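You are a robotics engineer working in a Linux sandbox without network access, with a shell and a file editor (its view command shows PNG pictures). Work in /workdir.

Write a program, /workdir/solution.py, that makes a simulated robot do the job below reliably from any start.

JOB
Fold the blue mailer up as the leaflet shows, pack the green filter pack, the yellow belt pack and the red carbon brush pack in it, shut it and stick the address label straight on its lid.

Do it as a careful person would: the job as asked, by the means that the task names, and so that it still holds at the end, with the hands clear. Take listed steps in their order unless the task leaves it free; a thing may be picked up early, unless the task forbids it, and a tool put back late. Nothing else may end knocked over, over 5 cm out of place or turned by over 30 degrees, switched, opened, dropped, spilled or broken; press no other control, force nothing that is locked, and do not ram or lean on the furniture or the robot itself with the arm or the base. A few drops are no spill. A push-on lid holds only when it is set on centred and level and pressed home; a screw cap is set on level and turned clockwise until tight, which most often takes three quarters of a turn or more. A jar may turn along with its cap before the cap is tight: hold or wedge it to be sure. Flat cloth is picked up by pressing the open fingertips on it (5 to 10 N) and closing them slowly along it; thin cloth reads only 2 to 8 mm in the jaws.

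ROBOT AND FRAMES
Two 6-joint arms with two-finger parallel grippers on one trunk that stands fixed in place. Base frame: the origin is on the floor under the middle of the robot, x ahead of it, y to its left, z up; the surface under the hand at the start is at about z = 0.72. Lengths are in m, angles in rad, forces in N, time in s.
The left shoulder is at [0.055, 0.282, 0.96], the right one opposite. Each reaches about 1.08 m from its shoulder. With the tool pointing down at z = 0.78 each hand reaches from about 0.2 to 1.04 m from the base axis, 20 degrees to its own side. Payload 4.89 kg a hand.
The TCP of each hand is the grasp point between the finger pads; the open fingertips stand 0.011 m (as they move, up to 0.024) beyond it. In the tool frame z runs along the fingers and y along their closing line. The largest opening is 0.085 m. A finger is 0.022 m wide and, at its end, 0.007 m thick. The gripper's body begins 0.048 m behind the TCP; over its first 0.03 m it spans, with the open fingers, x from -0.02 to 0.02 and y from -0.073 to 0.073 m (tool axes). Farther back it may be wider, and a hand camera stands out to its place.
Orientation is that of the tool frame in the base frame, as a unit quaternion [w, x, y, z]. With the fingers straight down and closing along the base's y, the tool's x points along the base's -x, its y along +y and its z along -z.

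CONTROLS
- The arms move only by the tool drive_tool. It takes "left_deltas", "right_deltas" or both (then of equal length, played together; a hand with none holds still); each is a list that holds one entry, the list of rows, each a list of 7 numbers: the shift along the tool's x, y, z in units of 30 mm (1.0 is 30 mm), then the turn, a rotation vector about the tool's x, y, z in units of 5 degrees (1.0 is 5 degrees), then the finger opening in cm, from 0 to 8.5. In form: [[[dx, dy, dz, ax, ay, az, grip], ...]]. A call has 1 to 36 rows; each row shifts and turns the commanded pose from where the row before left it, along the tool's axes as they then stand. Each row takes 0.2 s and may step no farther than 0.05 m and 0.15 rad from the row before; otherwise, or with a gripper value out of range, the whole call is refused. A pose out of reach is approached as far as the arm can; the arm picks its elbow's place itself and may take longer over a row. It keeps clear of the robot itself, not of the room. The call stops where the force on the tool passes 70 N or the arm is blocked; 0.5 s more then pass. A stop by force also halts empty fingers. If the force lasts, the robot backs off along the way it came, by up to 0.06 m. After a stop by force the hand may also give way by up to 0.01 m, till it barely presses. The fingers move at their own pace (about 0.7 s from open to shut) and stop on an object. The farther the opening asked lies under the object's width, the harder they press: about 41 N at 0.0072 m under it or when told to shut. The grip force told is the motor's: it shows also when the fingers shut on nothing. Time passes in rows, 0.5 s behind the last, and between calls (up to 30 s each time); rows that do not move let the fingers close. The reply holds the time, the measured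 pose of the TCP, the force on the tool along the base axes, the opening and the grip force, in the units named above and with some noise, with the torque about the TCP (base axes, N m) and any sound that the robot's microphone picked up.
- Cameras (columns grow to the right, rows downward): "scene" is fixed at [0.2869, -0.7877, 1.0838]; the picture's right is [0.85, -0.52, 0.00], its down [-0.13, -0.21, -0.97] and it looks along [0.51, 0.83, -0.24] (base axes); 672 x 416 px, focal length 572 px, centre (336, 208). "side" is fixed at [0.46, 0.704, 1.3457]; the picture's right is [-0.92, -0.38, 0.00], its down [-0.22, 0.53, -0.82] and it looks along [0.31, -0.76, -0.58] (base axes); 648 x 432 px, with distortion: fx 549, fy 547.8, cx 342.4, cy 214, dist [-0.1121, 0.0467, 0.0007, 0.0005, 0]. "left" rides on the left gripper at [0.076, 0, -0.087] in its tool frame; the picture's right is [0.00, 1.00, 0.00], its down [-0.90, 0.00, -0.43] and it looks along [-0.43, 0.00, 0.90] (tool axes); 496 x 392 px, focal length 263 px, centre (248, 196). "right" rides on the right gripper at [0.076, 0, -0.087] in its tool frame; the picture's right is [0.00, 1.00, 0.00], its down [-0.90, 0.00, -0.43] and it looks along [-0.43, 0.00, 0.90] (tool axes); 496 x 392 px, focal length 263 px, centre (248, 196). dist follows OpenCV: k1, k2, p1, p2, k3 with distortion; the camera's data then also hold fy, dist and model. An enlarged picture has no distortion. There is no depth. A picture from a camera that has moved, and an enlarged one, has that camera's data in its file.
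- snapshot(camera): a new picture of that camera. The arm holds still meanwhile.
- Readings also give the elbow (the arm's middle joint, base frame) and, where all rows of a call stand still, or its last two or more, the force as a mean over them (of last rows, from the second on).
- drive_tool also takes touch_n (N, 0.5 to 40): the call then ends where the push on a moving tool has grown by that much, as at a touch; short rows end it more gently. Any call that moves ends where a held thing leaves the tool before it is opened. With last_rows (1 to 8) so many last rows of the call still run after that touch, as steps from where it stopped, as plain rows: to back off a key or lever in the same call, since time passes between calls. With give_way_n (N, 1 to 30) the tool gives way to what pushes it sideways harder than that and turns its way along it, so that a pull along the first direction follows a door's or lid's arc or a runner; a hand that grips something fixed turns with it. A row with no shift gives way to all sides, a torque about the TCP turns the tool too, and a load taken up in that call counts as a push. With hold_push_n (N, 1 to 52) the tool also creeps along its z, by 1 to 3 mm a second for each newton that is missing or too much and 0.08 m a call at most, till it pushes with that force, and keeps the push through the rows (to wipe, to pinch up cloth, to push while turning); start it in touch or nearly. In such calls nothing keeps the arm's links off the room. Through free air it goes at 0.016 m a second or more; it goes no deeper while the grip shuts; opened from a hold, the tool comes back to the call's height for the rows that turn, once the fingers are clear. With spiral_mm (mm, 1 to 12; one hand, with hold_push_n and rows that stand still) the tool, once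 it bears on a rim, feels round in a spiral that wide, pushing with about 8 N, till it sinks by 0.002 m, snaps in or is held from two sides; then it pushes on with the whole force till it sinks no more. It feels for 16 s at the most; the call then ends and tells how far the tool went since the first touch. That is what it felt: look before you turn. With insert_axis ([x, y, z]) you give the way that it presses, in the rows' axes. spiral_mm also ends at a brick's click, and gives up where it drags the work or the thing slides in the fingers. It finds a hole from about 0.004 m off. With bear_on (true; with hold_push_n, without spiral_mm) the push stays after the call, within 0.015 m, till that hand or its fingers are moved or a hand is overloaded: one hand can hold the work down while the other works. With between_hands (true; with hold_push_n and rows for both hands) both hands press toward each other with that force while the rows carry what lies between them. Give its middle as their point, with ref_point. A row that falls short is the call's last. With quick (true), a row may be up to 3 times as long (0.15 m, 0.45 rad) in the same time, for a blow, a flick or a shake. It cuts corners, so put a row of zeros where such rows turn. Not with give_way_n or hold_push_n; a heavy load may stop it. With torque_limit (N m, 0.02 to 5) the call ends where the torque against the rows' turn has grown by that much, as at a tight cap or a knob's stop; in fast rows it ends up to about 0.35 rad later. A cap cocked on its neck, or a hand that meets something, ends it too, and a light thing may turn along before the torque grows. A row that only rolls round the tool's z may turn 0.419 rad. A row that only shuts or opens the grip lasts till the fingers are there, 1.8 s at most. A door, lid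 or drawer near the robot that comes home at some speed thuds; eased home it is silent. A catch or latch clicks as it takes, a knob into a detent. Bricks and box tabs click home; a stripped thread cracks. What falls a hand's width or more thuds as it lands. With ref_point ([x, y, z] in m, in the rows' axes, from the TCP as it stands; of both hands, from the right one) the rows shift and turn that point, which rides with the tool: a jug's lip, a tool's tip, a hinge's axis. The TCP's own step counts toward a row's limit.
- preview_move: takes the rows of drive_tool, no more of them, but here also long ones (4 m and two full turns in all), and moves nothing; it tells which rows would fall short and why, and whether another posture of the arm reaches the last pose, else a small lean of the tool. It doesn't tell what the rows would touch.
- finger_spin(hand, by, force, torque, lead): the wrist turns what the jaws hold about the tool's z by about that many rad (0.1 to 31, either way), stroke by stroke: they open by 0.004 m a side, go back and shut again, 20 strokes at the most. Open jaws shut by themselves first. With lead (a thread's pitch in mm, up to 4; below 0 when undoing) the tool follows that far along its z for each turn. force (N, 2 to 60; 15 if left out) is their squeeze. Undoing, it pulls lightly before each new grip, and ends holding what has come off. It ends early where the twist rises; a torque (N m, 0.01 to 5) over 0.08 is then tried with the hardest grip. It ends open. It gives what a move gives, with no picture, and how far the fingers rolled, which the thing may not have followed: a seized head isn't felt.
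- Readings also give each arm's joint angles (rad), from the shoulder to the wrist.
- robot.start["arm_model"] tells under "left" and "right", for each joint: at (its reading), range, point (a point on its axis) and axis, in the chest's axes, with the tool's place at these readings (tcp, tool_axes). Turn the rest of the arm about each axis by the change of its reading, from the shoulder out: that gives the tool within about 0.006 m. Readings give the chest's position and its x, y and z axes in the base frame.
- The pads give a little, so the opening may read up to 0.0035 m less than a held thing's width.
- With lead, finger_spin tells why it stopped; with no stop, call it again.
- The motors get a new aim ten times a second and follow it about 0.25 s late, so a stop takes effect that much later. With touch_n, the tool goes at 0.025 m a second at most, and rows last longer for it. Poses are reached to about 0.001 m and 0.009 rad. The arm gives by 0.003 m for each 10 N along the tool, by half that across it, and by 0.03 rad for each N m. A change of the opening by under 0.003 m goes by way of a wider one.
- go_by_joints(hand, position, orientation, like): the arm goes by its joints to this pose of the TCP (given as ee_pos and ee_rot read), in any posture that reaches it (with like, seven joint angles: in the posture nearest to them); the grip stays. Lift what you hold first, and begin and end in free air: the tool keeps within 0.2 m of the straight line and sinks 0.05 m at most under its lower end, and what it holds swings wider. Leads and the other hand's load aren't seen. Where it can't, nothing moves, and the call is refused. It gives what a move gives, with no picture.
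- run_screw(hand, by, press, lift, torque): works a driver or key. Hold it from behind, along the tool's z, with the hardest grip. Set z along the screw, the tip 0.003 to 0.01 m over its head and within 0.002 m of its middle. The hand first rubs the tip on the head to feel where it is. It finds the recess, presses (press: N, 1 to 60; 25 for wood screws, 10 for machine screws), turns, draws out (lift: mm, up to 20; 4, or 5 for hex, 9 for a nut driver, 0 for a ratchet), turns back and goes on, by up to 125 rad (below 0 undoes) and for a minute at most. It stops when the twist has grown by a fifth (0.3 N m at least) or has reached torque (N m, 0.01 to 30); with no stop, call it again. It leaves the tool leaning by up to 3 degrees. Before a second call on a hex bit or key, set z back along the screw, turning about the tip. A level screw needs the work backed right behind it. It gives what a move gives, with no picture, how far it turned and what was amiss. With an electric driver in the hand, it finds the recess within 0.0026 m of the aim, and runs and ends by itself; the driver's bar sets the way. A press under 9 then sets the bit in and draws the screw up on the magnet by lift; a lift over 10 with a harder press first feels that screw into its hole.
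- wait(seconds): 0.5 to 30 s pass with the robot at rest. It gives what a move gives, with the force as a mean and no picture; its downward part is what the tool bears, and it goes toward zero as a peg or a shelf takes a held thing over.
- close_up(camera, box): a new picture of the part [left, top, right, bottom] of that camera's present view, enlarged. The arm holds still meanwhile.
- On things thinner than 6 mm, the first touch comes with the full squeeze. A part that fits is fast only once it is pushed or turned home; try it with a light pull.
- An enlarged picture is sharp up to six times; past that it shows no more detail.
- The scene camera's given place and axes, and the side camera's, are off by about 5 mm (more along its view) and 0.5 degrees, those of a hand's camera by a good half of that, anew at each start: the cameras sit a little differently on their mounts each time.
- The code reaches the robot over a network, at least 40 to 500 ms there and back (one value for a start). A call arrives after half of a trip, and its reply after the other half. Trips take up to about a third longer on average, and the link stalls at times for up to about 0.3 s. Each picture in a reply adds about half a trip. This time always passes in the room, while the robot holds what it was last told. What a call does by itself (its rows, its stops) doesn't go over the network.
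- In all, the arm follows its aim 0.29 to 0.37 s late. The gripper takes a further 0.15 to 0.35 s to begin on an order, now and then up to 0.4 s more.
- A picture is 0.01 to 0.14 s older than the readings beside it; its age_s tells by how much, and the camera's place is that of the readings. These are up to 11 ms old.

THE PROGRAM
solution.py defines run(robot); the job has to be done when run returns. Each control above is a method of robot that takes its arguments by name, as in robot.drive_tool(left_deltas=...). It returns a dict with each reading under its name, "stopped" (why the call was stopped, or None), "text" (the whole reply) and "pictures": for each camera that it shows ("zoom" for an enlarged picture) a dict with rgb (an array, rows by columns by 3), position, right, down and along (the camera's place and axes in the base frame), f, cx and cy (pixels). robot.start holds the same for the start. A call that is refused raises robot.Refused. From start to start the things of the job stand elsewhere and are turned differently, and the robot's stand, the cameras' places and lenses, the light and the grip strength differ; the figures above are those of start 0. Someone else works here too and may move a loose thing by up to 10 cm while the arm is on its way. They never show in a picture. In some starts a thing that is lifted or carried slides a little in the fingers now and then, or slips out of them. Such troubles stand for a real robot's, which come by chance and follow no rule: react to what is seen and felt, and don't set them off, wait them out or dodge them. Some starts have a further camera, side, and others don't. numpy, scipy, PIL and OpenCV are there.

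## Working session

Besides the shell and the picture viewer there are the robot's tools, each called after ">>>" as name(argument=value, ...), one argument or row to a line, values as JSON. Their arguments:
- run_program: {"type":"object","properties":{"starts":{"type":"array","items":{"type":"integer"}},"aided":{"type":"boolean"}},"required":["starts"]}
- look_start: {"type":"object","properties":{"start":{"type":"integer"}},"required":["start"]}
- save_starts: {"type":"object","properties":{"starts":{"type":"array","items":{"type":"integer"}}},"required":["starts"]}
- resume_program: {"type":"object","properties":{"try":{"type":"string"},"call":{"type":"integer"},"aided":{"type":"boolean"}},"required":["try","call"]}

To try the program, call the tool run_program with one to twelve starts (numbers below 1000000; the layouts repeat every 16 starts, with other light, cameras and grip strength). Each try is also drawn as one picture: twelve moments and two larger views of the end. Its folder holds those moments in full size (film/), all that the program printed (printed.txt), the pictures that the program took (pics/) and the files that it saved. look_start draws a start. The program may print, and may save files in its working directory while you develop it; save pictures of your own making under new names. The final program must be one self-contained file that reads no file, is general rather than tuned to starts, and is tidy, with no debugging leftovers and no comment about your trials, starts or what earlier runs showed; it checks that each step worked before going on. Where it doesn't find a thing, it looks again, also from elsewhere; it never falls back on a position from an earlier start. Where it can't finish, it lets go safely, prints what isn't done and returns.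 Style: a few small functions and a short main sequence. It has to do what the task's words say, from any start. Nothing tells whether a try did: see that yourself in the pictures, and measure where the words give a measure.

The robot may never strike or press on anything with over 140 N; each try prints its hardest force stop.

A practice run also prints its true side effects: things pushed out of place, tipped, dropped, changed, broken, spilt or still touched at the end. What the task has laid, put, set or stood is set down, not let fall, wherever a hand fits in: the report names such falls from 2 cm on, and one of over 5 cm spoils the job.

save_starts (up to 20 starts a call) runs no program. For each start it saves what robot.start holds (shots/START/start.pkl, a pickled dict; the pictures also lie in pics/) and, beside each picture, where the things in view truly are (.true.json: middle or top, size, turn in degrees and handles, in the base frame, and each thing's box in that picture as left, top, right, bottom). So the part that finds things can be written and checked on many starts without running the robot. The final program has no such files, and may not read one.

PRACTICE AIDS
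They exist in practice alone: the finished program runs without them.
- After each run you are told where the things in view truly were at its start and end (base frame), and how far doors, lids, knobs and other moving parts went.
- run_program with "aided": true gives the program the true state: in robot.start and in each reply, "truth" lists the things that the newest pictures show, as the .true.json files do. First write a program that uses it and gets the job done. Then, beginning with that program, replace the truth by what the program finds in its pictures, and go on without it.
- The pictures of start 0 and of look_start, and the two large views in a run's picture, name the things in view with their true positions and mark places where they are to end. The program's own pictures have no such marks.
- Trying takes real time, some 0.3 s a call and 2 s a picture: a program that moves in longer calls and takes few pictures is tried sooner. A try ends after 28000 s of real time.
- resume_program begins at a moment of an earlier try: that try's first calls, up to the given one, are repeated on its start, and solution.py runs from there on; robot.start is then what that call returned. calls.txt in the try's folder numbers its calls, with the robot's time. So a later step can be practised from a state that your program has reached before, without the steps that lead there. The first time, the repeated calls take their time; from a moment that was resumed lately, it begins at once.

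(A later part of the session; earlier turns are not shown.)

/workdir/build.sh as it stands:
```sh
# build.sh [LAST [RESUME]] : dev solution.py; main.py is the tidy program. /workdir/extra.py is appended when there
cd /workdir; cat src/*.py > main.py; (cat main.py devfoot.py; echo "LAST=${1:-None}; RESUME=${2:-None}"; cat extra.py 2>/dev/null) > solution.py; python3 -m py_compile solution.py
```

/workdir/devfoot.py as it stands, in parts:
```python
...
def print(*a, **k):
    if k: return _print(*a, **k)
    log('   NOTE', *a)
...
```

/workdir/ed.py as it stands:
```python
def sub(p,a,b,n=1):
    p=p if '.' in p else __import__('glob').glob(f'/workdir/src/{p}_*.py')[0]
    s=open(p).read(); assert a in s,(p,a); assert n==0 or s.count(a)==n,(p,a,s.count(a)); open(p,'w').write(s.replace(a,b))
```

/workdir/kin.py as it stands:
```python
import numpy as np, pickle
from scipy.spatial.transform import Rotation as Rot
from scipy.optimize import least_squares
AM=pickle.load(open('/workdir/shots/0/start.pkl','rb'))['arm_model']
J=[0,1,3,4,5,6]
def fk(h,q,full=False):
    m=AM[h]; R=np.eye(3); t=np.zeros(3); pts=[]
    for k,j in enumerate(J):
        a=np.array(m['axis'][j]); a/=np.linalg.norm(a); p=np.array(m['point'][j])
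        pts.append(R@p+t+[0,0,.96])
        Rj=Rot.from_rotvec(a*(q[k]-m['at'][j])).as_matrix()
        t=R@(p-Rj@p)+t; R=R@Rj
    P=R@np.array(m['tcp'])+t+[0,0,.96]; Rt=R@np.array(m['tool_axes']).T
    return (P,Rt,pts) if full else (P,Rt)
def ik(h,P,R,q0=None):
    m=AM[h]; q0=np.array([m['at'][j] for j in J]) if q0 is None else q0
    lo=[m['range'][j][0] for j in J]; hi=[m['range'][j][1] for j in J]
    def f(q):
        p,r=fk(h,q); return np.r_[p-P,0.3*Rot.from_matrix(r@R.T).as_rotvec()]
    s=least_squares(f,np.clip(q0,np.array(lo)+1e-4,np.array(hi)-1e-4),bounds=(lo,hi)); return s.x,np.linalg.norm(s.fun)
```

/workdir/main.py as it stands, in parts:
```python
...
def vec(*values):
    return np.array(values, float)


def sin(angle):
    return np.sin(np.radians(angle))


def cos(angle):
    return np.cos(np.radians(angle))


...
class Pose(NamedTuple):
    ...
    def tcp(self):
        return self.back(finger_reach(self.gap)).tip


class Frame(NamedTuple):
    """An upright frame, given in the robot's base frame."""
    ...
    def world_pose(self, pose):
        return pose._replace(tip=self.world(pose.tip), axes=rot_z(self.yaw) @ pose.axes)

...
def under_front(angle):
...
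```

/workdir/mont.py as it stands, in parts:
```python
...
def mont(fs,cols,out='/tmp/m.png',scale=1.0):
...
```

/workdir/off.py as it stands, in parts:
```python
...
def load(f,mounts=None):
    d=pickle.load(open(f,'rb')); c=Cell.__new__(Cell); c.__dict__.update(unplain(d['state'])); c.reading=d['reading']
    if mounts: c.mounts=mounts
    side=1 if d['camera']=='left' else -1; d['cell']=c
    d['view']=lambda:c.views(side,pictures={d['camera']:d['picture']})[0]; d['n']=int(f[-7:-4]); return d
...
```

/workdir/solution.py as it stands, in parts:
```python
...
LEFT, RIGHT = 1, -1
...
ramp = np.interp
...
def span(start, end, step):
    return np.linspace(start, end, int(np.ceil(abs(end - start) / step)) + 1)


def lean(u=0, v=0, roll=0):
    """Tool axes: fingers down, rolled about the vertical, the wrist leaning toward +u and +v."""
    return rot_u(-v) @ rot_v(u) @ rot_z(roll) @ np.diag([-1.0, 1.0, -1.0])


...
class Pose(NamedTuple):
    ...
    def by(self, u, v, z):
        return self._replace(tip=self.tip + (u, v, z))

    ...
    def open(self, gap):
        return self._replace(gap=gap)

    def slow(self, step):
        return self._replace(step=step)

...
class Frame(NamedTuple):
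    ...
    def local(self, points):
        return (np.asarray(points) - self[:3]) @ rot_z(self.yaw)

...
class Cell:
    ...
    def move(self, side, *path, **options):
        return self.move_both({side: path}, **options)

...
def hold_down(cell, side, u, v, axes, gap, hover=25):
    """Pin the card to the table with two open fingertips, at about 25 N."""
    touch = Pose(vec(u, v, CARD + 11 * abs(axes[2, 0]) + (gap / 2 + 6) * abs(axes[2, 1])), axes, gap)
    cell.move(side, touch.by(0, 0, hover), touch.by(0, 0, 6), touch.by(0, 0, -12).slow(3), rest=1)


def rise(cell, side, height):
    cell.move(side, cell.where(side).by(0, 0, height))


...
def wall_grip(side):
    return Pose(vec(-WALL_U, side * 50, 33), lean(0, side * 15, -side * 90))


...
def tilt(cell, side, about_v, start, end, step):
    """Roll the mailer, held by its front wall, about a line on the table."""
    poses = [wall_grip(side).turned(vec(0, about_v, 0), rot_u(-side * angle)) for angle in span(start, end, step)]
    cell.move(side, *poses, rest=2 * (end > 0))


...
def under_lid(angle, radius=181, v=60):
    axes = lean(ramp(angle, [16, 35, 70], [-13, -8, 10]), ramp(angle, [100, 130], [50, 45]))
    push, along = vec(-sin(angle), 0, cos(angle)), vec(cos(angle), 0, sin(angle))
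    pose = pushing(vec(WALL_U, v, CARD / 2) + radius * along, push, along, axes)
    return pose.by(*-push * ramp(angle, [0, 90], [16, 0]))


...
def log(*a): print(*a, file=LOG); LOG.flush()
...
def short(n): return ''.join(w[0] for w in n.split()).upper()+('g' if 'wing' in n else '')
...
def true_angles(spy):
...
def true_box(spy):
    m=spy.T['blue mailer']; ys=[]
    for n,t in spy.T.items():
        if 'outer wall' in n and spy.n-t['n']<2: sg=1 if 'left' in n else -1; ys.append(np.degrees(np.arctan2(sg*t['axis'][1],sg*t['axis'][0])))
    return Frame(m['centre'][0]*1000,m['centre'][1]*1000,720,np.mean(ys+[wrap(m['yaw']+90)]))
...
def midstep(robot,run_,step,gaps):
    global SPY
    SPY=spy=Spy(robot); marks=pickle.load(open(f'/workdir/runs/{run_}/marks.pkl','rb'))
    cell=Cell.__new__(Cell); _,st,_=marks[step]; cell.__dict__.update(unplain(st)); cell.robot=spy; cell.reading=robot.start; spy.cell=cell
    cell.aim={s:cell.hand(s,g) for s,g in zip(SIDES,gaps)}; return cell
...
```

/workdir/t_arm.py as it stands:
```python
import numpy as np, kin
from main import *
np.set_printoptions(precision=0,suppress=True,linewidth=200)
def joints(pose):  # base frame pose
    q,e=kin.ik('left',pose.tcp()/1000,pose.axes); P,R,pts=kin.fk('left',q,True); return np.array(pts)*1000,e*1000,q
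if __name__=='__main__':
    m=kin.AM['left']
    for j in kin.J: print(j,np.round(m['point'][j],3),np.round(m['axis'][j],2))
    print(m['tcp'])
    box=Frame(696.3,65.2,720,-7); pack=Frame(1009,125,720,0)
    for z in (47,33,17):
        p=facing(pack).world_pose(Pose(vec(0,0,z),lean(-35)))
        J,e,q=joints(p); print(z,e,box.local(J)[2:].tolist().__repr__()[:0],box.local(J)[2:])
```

>>> resume_program(
  try="084_start120",
  call=49,
  aided=true,
)

```text
start 120: the program ran to its end; ended at 97 s after 11 calls; force stops 0; side effects: spares mailer front is still touched; spares mailer flap is still touched; picture: runs/086_start120/film.png
truly, at the start (base frame, m): blue mailer middle [0.763, 0.055, 0.721], turned -96.0 degrees; green filter pack middle [0.76, 0.425, 0.729], turned -19.0 degrees; blue mailer inside top [0.767, 0.055, 0.723], turned -96.0 degrees; yellow belt pack middle [1.048, 0.378, 0.728], turned -108.0 degrees; red carbon brush pack middle [0.964, 0.283, 0.729], turned 45.0 degrees; address label middle [1.009, -0.247, 0.795], turned -79.0 degrees; blue mailer right front ear middle [0.668, -0.054, 0.721], turned to -0.0 degrees (shut 90.0, open 0.0); blue mailer right wall top middle [0.747, -0.109, 0.721], turned to 0.0 degrees (shut 90.0, open 0.0); blue mailer right inner wall middle [0.743, -0.143, 0.721], turned to 0.0 degrees (shut 90.0, open 0.0); blue mailer right outer wall middle [0.75, -0.074, 0.721], turned to -0.0 degrees (shut 90.0, open 0.0); blue mailer front wall middle [0.679, 0.064, 0.721], turned to -0.0 degrees (shut 90.0, open 0.0); blue mailer right back ear middle [0.834, -0.071, 0.721], turned to 0.0 degrees (shut 90.0, open 0.0); blue mailer left front ear middle [0.692, 0.182, 0.721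], turned to -0.0 degrees (shut 90.0, open 0.0); blue mailer back wall middle [0.848, 0.047, 0.721], turned to -0.0 degrees (shut 90.0, open 0.0); blue mailer left inner wall middle [0.784, 0.253, 0.721], turned to 0.0 degrees (shut 90.0, open 0.0); blue mailer left outer wall middle [0.777, 0.185, 0.721], turned to -0.0 degrees (shut 90.0, open 0.0)
truly, at the end (base frame, m): blue mailer middle [0.755, 0.022, 0.732], turned -91.0 degrees; green filter pack middle [0.76, 0.425, 0.729], turned -19.0 degrees; blue mailer inside top [0.758, 0.022, 0.734], turned -91.0 degrees; yellow belt pack middle [1.048, 0.378, 0.728], turned -108.0 degrees; red carbon brush pack middle [0.964, 0.283, 0.729], turned 45.0 degrees; address label middle [1.009, -0.247, 0.795], turned -79.0 degrees; blue mailer front wall middle [0.702, 0.023, 0.755], turned to 98.9 degrees (shut 90.0, open 0.0); blue mailer right front ear middle [0.689, -0.093, 0.753], turned to -26.2 degrees (shut 90.0, open 0.0); blue mailer left lid wing middle [0.923, 0.129, 0.762], turned to 0.0 degrees (shut 90.0, open 0.0); blue mailer tuck flap middle [0.999, 0.017, 0.777], turned to -0.0 degrees (shut 90.0, open 0.0); blue mailer right outer wall middle [0.752, -0.108, 0.731], turned to 0.8 degrees (shut 90.0, open 0.0); blue mailer lid middle [0.92, 0.019, 0.761], turned to 1.0 degrees (shut 90.0, open 0.0); blue mailer right wall top middle [0.751, -0.143, 0.732], turned to 1.3 degrees (shut 90.0, open 0.0); blue mailer right back ear middle [0.835, -0.098, 0.745], turned to 0.2 degrees (shut 90.0, open 0.0); blue mailer back wall middle [0.839, 0.02, 0.746], turned to 1.5 degrees (shut 90.0, open 0.0); blue mailer right inner wall middle [0.75, -0.177, 0.733], turned to 1.3 degrees (shut 90.0, open 0.0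)
truly, parts that move: blue mailer right front ear turns from 90 (shut) to 0 (open) degrees: -0 at the start, -57.3 to 0.1 on the way, -26.2 at the end; blue mailer right wall top turns from 90 (shut) to 0 (open) degrees: 0 at the start, 0 to 3.1 on the way, 1.3 at the end; blue mailer right inner wall turns from 90 (shut) to 0 (open) degrees: 0 at the start, 0 to 2.7 on the way, 1.3 at the end; blue mailer right outer wall turns from 90 (shut) to 0 (open) degrees: -0 at the start, -0.1 to 6.5 on the way, 0.8 at the end; blue mailer front wall turns from 90 (shut) to 0 (open) degrees: -0 at the start, -0 to 154.8 on the way, 98.9 at the end; blue mailer right back ear turns from 90 (shut) to 0 (open) degrees: 0 at the start, 0 to 0.2 on the way, 0.2 at the end; blue mailer left front ear turns from 90 (shut) to 0 (open) degrees: -0 at the start, -57.3 to -0 on the way, -26.2 at the end; blue mailer back wall turns from 90 (shut) to 0 (open) degrees: -0 at the start, -0 to 1.5 on the way, 1.5 at the end
```

```bash
cd /workdir && R=$(ls -d runs/* | tail -1); echo $R; sed -E 's/ +/ /g; s/\[ /[/g; s/t=[0-9]+ [^ ]+//' $R/log.txt | cut -c1-250; ls $R/pics/*.png; cat mont.py | head -12
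```

```text
runs/086_start120
 PEEK tilted box [-0.3 -5.7] 0.4 F=87 RFE=-26 RO=6 RT=3
 LLWg[167.5 101.7 75.3] RIW[0.1 -199.7 6.3] BW[84.7 -4.5 46.3]
#3  L[242.9 115.5 27.6] F[-0.6 -0.3 0.7] g0.2
 PEEK beside box [-0.3 -5.7] 0.4 F=87 RFE=-26 RO=6 RT=3
 LLWg[167.5 101.7 75.3] RIW[0.1 -199.7 6.3] BW[84.7 -4.5 46.3] TF[247.7 -2.1 40.3] L[167.7 -3.3 43.3]
#6  L[244.8 64.8 27.2] F[-0.2 -1. 0.9] g0.2
 PEEK under box [-0.3 -5.7] 0.4 F=87 RFE=-26 RO=6 RT=3
 LLWg[167.5 101.7 75.3] RIW[0.1 -199.7 6.3] BW[84.7 -4.5 46.3] TF[247.7 -2.1 40.3] L[167.7 -3.3 43.3]
#9  R[-53.5 -51.3 33.2] F[0.1 -1.4 -0.1] g3.2
 PEEK down box [0.7 -0.7] -1.0 F=99 RFE=-26
 LLWg[168.4 106.7 42.3] RIW[-3.9 -199.7 13.3] BW[84.7 -2.5 26.3] TF[244.7 -5.1 57.3] L[165.7 -3.3 41.3]
runs/086_start120/pics/063_zoom.png
runs/086_start120/pics/064_zoom.png
runs/086_start120/pics/066_zoom.png
runs/086_start120/pics/067_zoom.png
runs/086_start120/pics/070_zoom.png
runs/086_start120/pics/071_zoom.png
runs/086_start120/pics/073_zoom.png
runs/086_start120/pics/074_zoom.png
import sys
from PIL import Image, ImageDraw
import os
def mont(fs,cols,out='/tmp/m.png',scale=1.0):
    ims=[Image.open(f).convert('RGB') for f in fs]
    W=int(max(i.size[0] for i in ims)*scale);H=int(max(i.size[1] for i in ims)*scale)
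    m=Image.new('RGB',(W*cols,H*((len(ims)+cols-1)//cols)))
    for k,(i,f) in enumerate(zip(ims,fs)):
        i=i.resize((int(i.size[0]*scale),int(i.size[1]*scale)),Image.LANCZOS)
        ImageDraw.Draw(i).text((3,3),os.path.basename(f),fill=(255,0,255))
        m.paste(i,((k%cols)*W,(k//cols)*H))
    m.save(out)
```

```bash
cd /workdir && for R in runs/0[678]*; do [ -f $R/log.txt ] && sed -n '/STEP 3 /,/STEP 4 /p' $R/log.txt | grep -E "^   measure" | head -1 | sed -E "s/ +/ /g; s/\[ /[/; s/.*moved (\[[^]]*\]) ([-0-9.]+) .* B=([-0-9]+).*/$(basename $R | sed 's/.*start//')\1\2,B\3/"; done | tr '\n' ' '; python3 -c "
import sys; sys.path.insert(0,'.')
from mont import mont
R='runs/086_start120/pics/'; mont([R+f'{k}_zoom.png' for k in ('070','071','073','074')],2,scale=0.75)"
```

```text
1[2.4 -3.3]-2.7,B40 11[1.9 -4.7]-2.5,B40 3[2.7 -2.9]-2.8,B40 4[2.6 -3.9]-3.2,B41 18[2.1 -4.2]-2.7,B41 21[3.6 -0.5]-0.1,B-0 22[4.6 -6.1]-3.4,B41 23[3.3 -6.9]-3.0,B41 24[-3. -6.9]0.6,B-0 25[2. -3.6]-3.1,B41 26[1.4 -3.7]-3.0,B41 28[2.3 -3.5]-2.5,B41 25[3.2 -8.4]-6.4,B42 27[4.7 -4.3]-3.5,B41 40[2.1 -4.2]-3.2,B41 44[2.2 -5.2]-3.0,B42 29[4.9 -5. ]-3.8,B41 31[1.7 -4.4]-3.6,B41 41[4. -4.4]-4.2,B41 43[5.7 -6.2]-3.2,B41 47[3.4 -4.1]-3.3,B41 57[3.9 -5.3]-3.1,B41 59[2.7 -4.6]-3.4,B41 60[0.3 -4.4]-3.5,B41 48[4.6 -5.4]-3.4,B41 63[4.4 -5.1]-3.7,B41 75[2.7 -5.6]-3.8,B41 76[0.2 -5.3]-3.3,B41 64[3.9 -4.6]-3.9,B42 79[4. -3.8]-3.7,B41 91[0. -5.]-3.6,B41 92[1.9 -4.8]-2.7,B40 113[3.5 -5. ]-3.7,B41 114[2.3 -4.8]-4.0,B43 115[4.4 -4.4]-4.0,B42 116[3.7 -4.1]-3.5,B41 117[2.8 -4.3]-3.5,B41 118[3.6 -5.2]-3.9,B41 120[-5.3 -6.9]-5.7,B0 121[3.7 -4.1]-3.8,B41 122[3.2 -5. ]-3.2,B40 125[3.3 -3.8]-3.3,B42 130[3.6 -4.7]-3.1,B41 
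```

View /tmp/m.png

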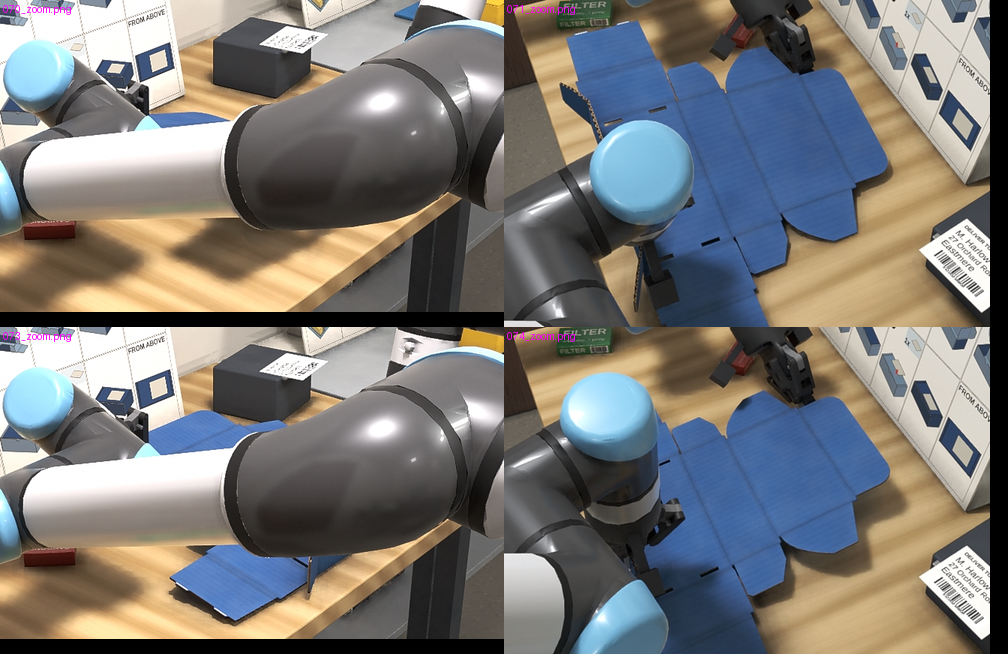

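```bash
cd /workdir && cat > exp.py <<'E'
def run(robot):
    cell=midstep(robot,'084_start120',3,(0,0))
    def see(tag):
        SPY.snapshot(camera='side'); b=cell.box; t=true_box(SPY); A=true_angles(SPY)
        log('      ',tag,b.local(t[:3])[:2],round(t.yaw-b.yaw,1),*[f"{short(n[12:])}{b.local(np.array(t['centre'])*1000)}" for n,t in SPY.T.items() if 'centre' in t and any(k in n for k in ('tuck','back wall')) and SPY.n-t['n']<1],{k:round(A[k]) for k in ('front','back') if k in A})
    under=under_lid(16,v=64)
    cell.move(LEFT, under.by(0,50,0), under.slow(12), rest=1); see('under')
    tilt(cell, RIGHT, -165, 17, 0, 3); see('down')
    grip = wall_grip(RIGHT).open(35)
    cell.move(RIGHT, *[grip]*4); see('opened')
    cell.move(RIGHT, grip.by(0,-18,70)); see('released')
    hold_down(cell, RIGHT, -8, -20, lean(-13), 80, hover=85); see('held')
    for a0,a1 in ((16,28),(28,46),(46,94)):
        cell.move(LEFT, *[under_lid(angle, v=ramp(angle, [16, 45], [64, 56])) for angle in span(a0, a1, 6)]); see(a1)
    out=under_lid(35, v=150)
    cell.move(LEFT, *[under_lid(angle, v=56) for angle in span(94, 35, 12)], out, out.by(-80, 50, 80)); see('out')
    rise(cell,RIGHT,100); see('risen')
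E
./build.sh; cat exp.py >> solution.py
```

```text
(no output)
```

>>> resume_program(
  try="084_start120",
  call=49,
  aided=true,
)

```text
start 120: the program ran to its end; ended at 116 s after 21 calls; force stops 0; side effects: none; picture: runs/087_start120/film.png
truly, at the start (base frame, m): blue mailer middle [0.763, 0.055, 0.721], turned -96.0 degrees; green filter pack middle [0.76, 0.425, 0.729], turned -19.0 degrees; blue mailer inside top [0.767, 0.055, 0.723], turned -96.0 degrees; yellow belt pack middle [1.048, 0.378, 0.728], turned -108.0 degrees; red carbon brush pack middle [0.964, 0.283, 0.729], turned 45.0 degrees; address label middle [1.009, -0.247, 0.795], turned -79.0 degrees; blue mailer right front ear middle [0.668, -0.054, 0.721], turned to -0.0 degrees (shut 90.0, open 0.0); blue mailer right wall top middle [0.747, -0.109, 0.721], turned to 0.0 degrees (shut 90.0, open 0.0); blue mailer right inner wall middle [0.743, -0.143, 0.721], turned to 0.0 degrees (shut 90.0, open 0.0); blue mailer right outer wall middle [0.75, -0.074, 0.721], turned to -0.0 degrees (shut 90.0, open 0.0); blue mailer front wall middle [0.679, 0.064, 0.721], turned to -0.0 degrees (shut 90.0, open 0.0); blue mailer right back ear middle [0.834, -0.071, 0.721], turned to 0.0 degrees (shut 90.0, open 0.0); blue mailer left front ear middle [0.692, 0.182, 0.721], turned to -0.0 degrees (shut 90.0, open 0.0); blue mailer back wall middle [0.848, 0.047, 0.721], turned to -0.0 degrees (shut 90.0, open 0.0); blue mailer left inner wall middle [0.784, 0.253, 0.721], turned to 0.0 degrees (shut 90.0, open 0.0); blue mailer left outer wall middle [0.777, 0.185, 0.721], turned to -0.0 degrees (shut 90.0, open 0.0)
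truly, at the end (base frame, m): blue mailer middle [0.756, 0.022, 0.722], turned -94.0 degrees; green filter pack middle [0.76, 0.425, 0.729], turned -19.0 degrees; blue mailer inside top [0.76, 0.021, 0.723], turned -94.0 degrees; yellow belt pack middle [1.048, 0.378, 0.728], turned -108.0 degrees; red carbon brush pack middle [0.964, 0.283, 0.729], turned 45.0 degrees; address label middle [1.009, -0.247, 0.795], turned -79.0 degrees; blue mailer front wall middle [0.702, 0.026, 0.753], turned to 88.4 degrees (shut 90.0, open 0.0); blue mailer back wall middle [0.834, 0.015, 0.741], turned to 38.5 degrees (shut 90.0, open 0.0); blue mailer right front ear middle [0.683, -0.089, 0.751], turned to -26.2 degrees (shut 90.0, open 0.0); blue mailer right outer wall middle [0.746, -0.108, 0.722], turned to 0.6 degrees (shut 90.0, open 0.0); blue mailer right back ear middle [0.824, -0.103, 0.74], turned to 0.2 degrees (shut 90.0, open 0.0); blue mailer left lid wing middle [0.908, 0.12, 0.794], turned to 0.0 degrees (shut 90.0, open 0.0); blue mailer lid middle [0.899, 0.01, 0.794], turned to 0.8 degrees (shut 90.0, open 0.0); blue mailer left front ear middle [0.701, 0.142, 0.751], turned to -26.2 degrees (shut 90.0, open 0.0); blue mailer right wall top middle [0.744, -0.143, 0.722], turned to 1.1 degrees (shut 90.0, open 0.0); blue mailer right lid wing middle [0.89, -0.099, 0.794], turned to 1.2 degrees (shut 90.0, open 0.0)
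truly, parts that move: blue mailer right front ear turns from 90 (shut) to 0 (open) degrees: -0 at the start, -26.2 to -0 on the way, -26.2 at the end; blue mailer right wall top turns from 90 (shut) to 0 (open) degrees: 0 at the start, 0 to 3.1 on the way, 1.1 at the end; blue mailer right inner wall turns from 90 (shut) to 0 (open) degrees: 0 at the start, 0 to 2.7 on the way, 1.3 at the end; blue mailer right outer wall turns from 90 (shut) to 0 (open) degrees: -0 at the start, -0 to 6.5 on the way, 0.6 at the end; blue mailer front wall turns from 90 (shut) to 0 (open) degrees: -0 at the start, -0 to 99.2 on the way, 88.4 at the end; blue mailer right back ear turns from 90 (shut) to 0 (open) degrees: 0 at the start, 0 to 0.2 on the way, 0.2 at the end; blue mailer left front ear turns from 90 (shut) to 0 (open) degrees: -0 at the start, -26.2 to -0 on the way, -26.2 at the end; blue mailer back wall turns from 90 (shut) to 0 (open) degrees: -0 at the start, -0 to 90.3 on the way, 38.5 at the end
```

```bash
cd /workdir && R=$(ls -d runs/* | tail -1); echo $R; sed -E 's/ +/ /g; s/\[ /[/g; s/t=[0-9]+ [^ ]+//' $R/log.txt | grep -v "^#" | cut -c1-250
```

```text
runs/087_start120
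 under [-0.3 -5.7] 0.4 BW[84.7 -4.5 46.3] TF[247.7 -2.1 40.3] {'front': 87, 'back': 0}
 down [0.7 1.3] -1.0 BW[84.7 -0.5 26.3] TF[244.7 -4.1 58.3] {'front': 99, 'back': 1}
 opened [0.7 -0.7] -1.7 BW[84.7 -2.5 24.3] TF[244.7 -7.1 56.3] {'front': 88, 'back': 1}
 released [0.7 -0.7] -2.0 TF[244.7 -9.1 55.3] {'front': 88, 'back': 10}
 held [0.7 -0.7] -3.1 BW[85.7 -5.5 7.3] TF[241.7 -14.1 52.3] {'front': 88, 'back': 10}
 28 [1.7 -0.7] -3.9 BW[84.7 -6.5 13.3] TF[226.7 -15.2 92.3] {'front': 88, 'back': 20}
 46 [2.7 -1.7] -4.7 BW[79.7 -7.5 22.3] TF[186.7 -15.3 145.3] {'front': 88, 'back': 40}
 94 [2.7 -1.7] -4.2 BW[55.7 -5.5 33.3] TF[35.7 -3.6 195.3] {'front': 88, 'back': 90}
 out [2.7 -1.7] -4.3 BW[80.7 -7.5 21.3] {'front': 88, 'back': 39}
 risen [1.7 -0.7] -4.2 BW[79.7 -7.5 21.3] {'front': 88, 'back': 38}
```

```bash
cd /workdir && python3 - <<'E'
from ed import sub
sub('f','''    axes = lean(ramp(angle, [16, 35, 70], [-13, -8, 10]), ramp(angle, [100, 130], [50, 45]))''','''    axes = lean(ramp(angle, [16, 35, 70], [-13, -8, 10]), ramp(angle, [25, 55, 100, 130], [60, 50, 50, 45]))''')
sub('f','''under, out = under_lid(16, v=64), under_lid(35, v=150)''','''under, out = under_lid(19, v=55), under_lid(35, v=150)''')
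sub('f','''    tilt(cell, RIGHT, -165, 0, 17, 3)
    cell.move(LEFT, under.by(0, 50, 0), under.slow(12), rest=1)
    tilt(cell, RIGHT, -165, 17, 0, 3)''','''    tilt(cell, RIGHT, -165, 0, 19.5, 3)
    cell.move(LEFT, under.by(0, 55, 0), under.slow(12), rest=1)
    tilt(cell, RIGHT, -165, 19.5, 0, 3)''')
sub('f','''[under_lid(angle, v=ramp(angle, [16, 45], [64, 56])) for angle in span(16, 94, 6)]''','''[under_lid(angle, v=55) for angle in span(19, 94, 6)]''')
sub('f','''[under_lid(angle, v=56) for angle in span(94, 35, 12)]''','''[under_lid(angle, v=55) for angle in span(94, 35, 12)]''')
sub('f','under.by(0, 70, 90))','under.by(0, 80, 80))')
E
./build.sh; cat > t_reach.py <<'E'
import numpy as np, kin, pickle
from main import *
np.set_printoptions(precision=0,suppress=True,linewidth=200)
m=kin.AM['left']; P=np.array(m['point']); print(P[kin.J]*1000, np.degrees(m['range'])[kin.J])
L=np.linalg.norm((P[3]-P[1])[[0,2]])+np.linalg.norm((P[4]-P[3])[[0,2]]); print('L',L)
def exact(side,pose):
    """margin of reach, w1, w2 (left arm; right is mirrored)"""
    M=np.diag([1,side,1.]); tip=M@pose.tip; z=M@pose.axes[:,2]
    w3=tip-166*z; base=P[0][:2]*1000; d=w3[:2]-base; r=np.hypot(*d); off=OFF
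    a=np.arctan2(d[1],d[0])+np.arcsin(off/r); fw=vec(np.cos(a),np.sin(a),0); sd=vec(-fw[1],fw[0],0)
    ax=np.cross(sd,z); ax/=np.linalg.norm(ax); w2=w3+140*ax
    S=vec(*base,960+P[1][2]*1000); return L*1000-np.hypot((w2-S)@fw,w2[2]-S[2]), M@w2
import t_arm
for p in (under_lid(19,v=55),under_lid(16,v=64),under_lid(40),Pose(vec(0,0,20),lean(-10))):
    b=Frame(700,24,720,0); J,e,q=t_arm.joints(b.world_pose(p)); print(p.tip,J,np.degrees(q))
E
python3 t_reach.py
```

```text
[[ 60. 420.   0.]
 [ 55. 282.   0.]
 [183. 408. 407.]
 [552. 394. 274.]
 [547. 267. 274.]
 [647. 263. 174.]] [[-170.  170.]
 [ -95.  112.]
 [   2.  164.]
 [ -66.  273.]
 [-170.  170.]
 [-175.  175.]]
L 0.8181825547958634
[242.  55.  34.] [[  60.  420.  960.]
 [  63.  282.  960.]
 [ 470.  422. 1074.]
 [ 790.  429.  848.]
 [ 792.  302.  848.]
 [ 906.  219.  835.]] [ -1.  74.  51. 147.  32.  18.]
[243.  64.  25.] [[  60.  420.  960.]
 [  64.  282.  960.]
 [ 471.  426. 1068.]
 [ 787.  436.  836.]
 [ 791.  309.  837.]
 [ 906.  228.  825.]] [ -2.  75.  51. 148.  32.  18.]
[211.  60.  97.] [[  60.  420.  960.]
 [  63.  282.  960.]
 [ 442.  420. 1146.]
 [ 784.  426.  955.]
 [ 787.  299.  955.]
 [ 895.  219.  911.]] [ -1.  64.  55. 127.  35.   6.]
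[ 0.  0. 20.] [[  60.  420.  960.]
 [   6.  293.  960.]
 [ 344.  292. 1249.]
 [ 612.  179.  986.]
 [ 563.   62.  986.]
 [ 671.   24.  903.]] [ 23.  47.  85. 141.  94.  23.]
```

```bash
cd /workdir && cat dry.py | head -70; grep -h "would meet" runs/*/log.txt | sed -E 's/ +/ /g' | grep "^#" | cut -c1-150 | head; grep -l "would meet" runs/*/log.txt
```

```text
"""offline: planner + reach/joint check with the true layouts"""
import sys, pickle, numpy as np
exec(open('/workdir/main.py').read())
import kin, lay
np.set_printoptions(precision=0, suppress=True, linewidth=200)
import json, glob
def truth(s):
    th,O,R=lay.layout(s); F=lambda n,dz,dy=0:Frame(*(np.array(th[n]['centre'][:2])*1000),dz,wrap(th[n]['yaw']+dy))
    return F('blue mailer',720,90),F('address label',795,90),{n.split()[0]:F(n,720) for n in ('green filter pack','red carbon brush pack','yellow belt pack')}
class Fake:
    Refused=Exception
    def __init__(s,n):
        s.start=pickle.load(open(f'/workdir/shots/{n}/start.pkl','rb')); s.st=dict(s.start); s.st['text']=''; s.rows=0; s.issues={}
        s.q={h:np.array(s.st[h+'_joint angles'])[kin.J] for h in ('left','right')}; s.step=''; s.near={}
    def drive_tool(s,**k):
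        for h in ('left','right'):
            if h+'_deltas' not in k: continue
            p=np.array(s.st[h+'_ee_pos']); R=Rotation.from_quat(np.roll(s.st[h+'_ee_rot'],-1)).as_matrix(); rows=k[h+'_deltas'][0]
            for i,r in enumerate(rows):
                assert np.linalg.norm(r[:3])*30<=50 and np.linalg.norm(r[3:6])*5<=8.59 and 0<=r[6]<=8.5,r
                p=p+R@np.array(r[:3])*.03; R=R@Rotation.from_rotvec(np.radians(np.array(r[3:6])*5)).as_matrix()
                if i%3==2 or i==len(rows)-1:
                    q,e=kin.ik(h,p,R,s.q[h]); m=kin.AM[h]['range']; s.q[h]=q
                    s.gaps(); mar=[min(q[a]-m[j][0],m[j][1]-q[a]) for a,j in enumerate(kin.J)]
                    if e>0.002 and len(sys.argv)==-2: print(s.step,h,p*1000,R[:,2]*100,round(e*1000))
                    if e>0.002: s.issues[s.step,h[0],f'j{np.argmin(mar)}']=max(round(e*1000),s.issues.get((s.step,h[0],f'j{np.argmin(mar)}'),0))
                    elif abs(np.sin(q[4]))<0.25: s.issues[s.step,h[0],'sing']=min(round(abs(np.degrees(np.arcsin(np.sin(q[4]))))),s.issues.get((s.step,h[0],'sing'),99))
            s.st[h+'_ee_pos']=p; s.st[h+'_ee_rot']=np.roll(Rotation.from_matrix(R).as_quat(),1); g=r[6]*10
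            s.st[h+'_finger_gap']=(g+9 if g in(41,27,33) else max(g,2))/1000
        s.gaps()
        s.rows+=len(rows)+3; s.st['stopped']=None; return dict(s.st)
    def gaps(s):
        C={}
        for h in ('left','right'):
            P,R,pts=kin.fk(h,s.q[h],True); pts=pts+[P-R[:,2]*0.1]; C[h]=np.vstack([np.linspace(a,b,12) for a,b in zip(pts[1:],pts[2:])])
        d=np.linalg.norm(C['left'][:,None]-C['right'][None],axis=2).min()*1000
        s.near[s.step]=min(s.near.get(s.step,999),d)
        for h in C: b=np.hypot(*C[h][24:,:2].T).min()*1000; s.near[s.step,'body']=min(s.near.get((s.step,'body'),999),b)
def go(n,full=True):
    global calibrate,measure,find_pack,find_label,rake,refine,check_pinch,packs_inside,label_on_lid,sample,holds,press_lid
    f=Fake(n); c=Cell(f); c.box,c.label,c.packs=truth(n); packs=dict(c.packs); label=c.label
    tabs=pickle.load(open('/workdir/tables.pkl','rb')); c.table=Frame(*tabs[n]); Cell.views=lambda s,*a,**k:[type('V',(),dict(mask=lambda s,c:[0],project=lambda s,p:0))()]*len(a)
    def measure(cell,e=None): look_round(cell,0,cell.box); cell.angles.update(e or {}); cell.box=cell.box._replace(z=720)
    calibrate=lambda *a:0; find_pack=lambda v,col,z,a:c.packs[col] or packs[col]; find_label=lambda *a:None if sys._getframe(1).f_lineno>peel_label.__code__.co_firstlineno+12 else label; refine=lambda *a:(0,1); check_pinch=lambda *a:0; sample=lambda *a:np.ones(1); label_on_lid=lambda c:c.box.shifted(0,-18,66); holds=lambda *a:True
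    Cell.gap=lambda s,side:9 if sys._getframe(1).f_code.co_name=='pinch_side' else float(1000*s.reading[HAND[side]+'_finger_gap'])
    g=choose_workplace(c); way=glide(c.box,g,10)
    feeder=c.label.world([(u,v,0) for u in span(-35,107,15) for v in span(-60,60,15)]); P=np.vstack([p.world(flat_face(*PACKS[k][:2])) for k,p in c.packs.items()])
    o=f'{n} goal {np.array(g)[[0,1,3]]} shift {c.table.local(g[:3])[:2]-c.table.local(c.box[:3])[:2]} turn {g.yaw-c.box.yaw:.0f} clear {np.array([min(clearance(x,BLANK,feeder) for x in way),clearance(g,ELBOWROOM,feeder),min(clearance(x,BLANK,P) for x in way),clearance(g,BLANK,P)])}'
    if full:
        for w in (0,1,2): f.step=0; look_round(c,w,c.box._replace(yaw=c.table.yaw))
        for i,(name,step,e) in list(enumerate(JOB))[1:]: 
            f.step=i
            if i==9:
                for col in sorted(PACKS,key=lambda k:c.packs[k].x): pick_pack(c,col); place_pack(c,col,0,8)
                shove(c,"red",-20,RIGHT); shove(c,"red",24,LEFT); clear_lid_way(c,{"red":Frame(0,-72,0,0)}); clear_lid_way(c,{"red":Frame(0,72,0,0)})
            else: step(c)
            e is None or measure(c,e)
            if i==6: c.angles['back']=75
        o+=' near '+' '.join(f'{k}:{v:.0f}' for k,v in f.near.items() if v<(290 if isinstance(k,tuple) else 200))
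        o+=f' t={f.rows*.2:.0f} raked {[k for k in packs if np.hypot(*np.subtract(packs[k][:2],c.packs[k][:2]))>5]} '+' '.join(f'{a}{b}-{d}:{v}' for (a,b,d),v in f.issues.items())
    return o
if __name__=='__main__':
    from multiprocessing import Pool
    print(*Pool(2).map(go,[int(a) for a in sys.argv[1:]] or range(16)),sep='\n')
#45 t=90 attempt>fold_front:758 L[65.7 24.6 9.4] F[-2.7 -3.7 26.7] g68.9 R[-148.5 -48.9 -8.7] F[ 0.5 -0. 0.5] g0.4 right hand out of reach, approached
#151 t=389 lock_side>roll_side:860 L[-91.3 206.4 102.1] F[-0.4 0.5 0.5] g0.0 left hand out of reach, approached as far as the arm can: row 5 (row 5: t
#153 t=393 lock_side>roll_side:862 L[-91. 206.2 101.8] F[-0.1 -0.2 -0.5] g0.0 left hand out of reach, approached as far as the arm can: row 1 (row 1: 
#154 t=394 lock_side>roll_side:862 L[-91. 206.2 101.8] F[0.2 0.5 0. ] g0.0 left hand out of reach, approached as far as the arm can: row 1 (row 1: the
#155 t=396 lock_side>roll_side:862 L[-91. 206.2 101.8] F[ 0.1 -0.2 -0.5] g0.0 left hand out of reach, approached as far as the arm can: row 1 (row 1: 
#156 t=397 lock_side>roll_side:862 L[-91. 206.2 101.8] F[-0.4 0.7 0.7] g0.0 left hand out of reach, approached as far as the arm can: row 1 (row 1: th
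#157 t=398 lock_side>roll_side:862 L[-91. 206.2 101.8] F[-0.1 -0.3 -0.2] g0.0 left hand out of reach, approached as far as the arm can: row 1 (row 1: 
#158 t=399 lock_side>roll_side:862 L[-91. 206.2 101.8] F[-0.3 -0.3 0.1] g0.0 left hand out of reach, approached as far as the arm can: row 1 (row 1: t
#159 t=400 lock_side>roll_side:862 L[-91. 206.2 101.8] F[ 0.3 -0.3 -0.3] g0.0 left hand out of reach, approached as far as the arm can: row 1 (row 1: 
#160 t=401 lock_side>roll_side:862 L[-91. 206.2 101.8] F[-0.1 -0.7 -0.3] g0.0 left hand out of reach, approached as far as the arm can: row 1 (row 1: 
runs/069_start23/log.txt
runs/073_start28/log.txt
runs/074_start44/log.txt
runs/084_start119/log.txt
```

```bash
cd /workdir && grep "would meet" runs/074_start44/log.txt | sed -E 's/ +/ /g' | cut -c1-260 | head -3; grep -c . runs/084_start119/calls.txt; python3 - <<'E'
import pickle,glob,numpy as np,kin
from main import *
np.set_printoptions(precision=0,suppress=True,linewidth=200)
def J(h,p):
    q,e=kin.ik(h,p.tcp()/1000,p.axes); return np.array(kin.fk(h,q,True)[2])*1000,np.degrees(q)
b=Frame(596,123,720,0)
for u in (-147,-161):
    j,q=J('right',b.world_pose(Pose(vec(u,-48,-11.8),lean(-45,-8)))); print(j[1:],q)
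print(under_front(-5).tip)
for r in ('073_start28','074_start44'):
    m=pickle.load(open(f'runs/{r}/marks.pkl','rb')); print(r,[(k,np.round(m[k][1]['box'][1])) for k in m if k in(7,8)])
E
```

```text
#249 t=620 rake>travel:968 L[ -3.2 -22.3 109.2] F[ 3.5 17.6 6.1] g0.0 R[-53.2 -57. 36. ] F[ -2.3 -17. 0.7] g2.8 left hand out of reach, approached as far as the arm can: row 15 (row 15: the arm would meet the other arm; sh
#250 t=621 rake>travel:968 L[ -3.2 -22.3 108.9] F[ 1.7 17.4 5.2] g0.0 R[-53.2 -57.1 35.9] F[ -2.9 -17.3 0.6] g2.8 left hand out of reach, approached as far as the arm can: row 1 (row 1: the arm would meet the other arm; shor
#251 t=622 clear_lid_way>rake:990 L[ -3.2 -22.3 108.9] F[ 3. 18. 6.4] g0.0 R[-53.2 -57.1 35.9] F[ -2.5 -17.7 -0.7] g2.8 left hand out of reach, approached as far as the arm can: row 1 (row 1: the arm would meet the other arm; shor
78
[[ -48. -334.  960.]
 [ 264. -152. 1220.]
 [ 311.  -93.  835.]
 [ 211.  -14.  835.]
 [ 332.   59.  824.]] [ 52.  52. 117. 205. 120.  45.]
[[ -50. -337.  960.]
 [ 257. -149. 1222.]
 [ 299.  -92.  836.]
 [ 198.  -16.  836.]
 [ 318.   59.  824.]] [ 53.  52. 118. 205. 120.  46.]
[-111.  -47.  -26.]
073_start28 [(7, array([ 563., -211.,  720.,   38.])), (8, array([ 563., -211.,  720.,   39.]))]
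074_start44 [(7, array([ 567., -209.,  720.,   37.])), (8, array([ 563., -211.,  720.,   39.]))]
```

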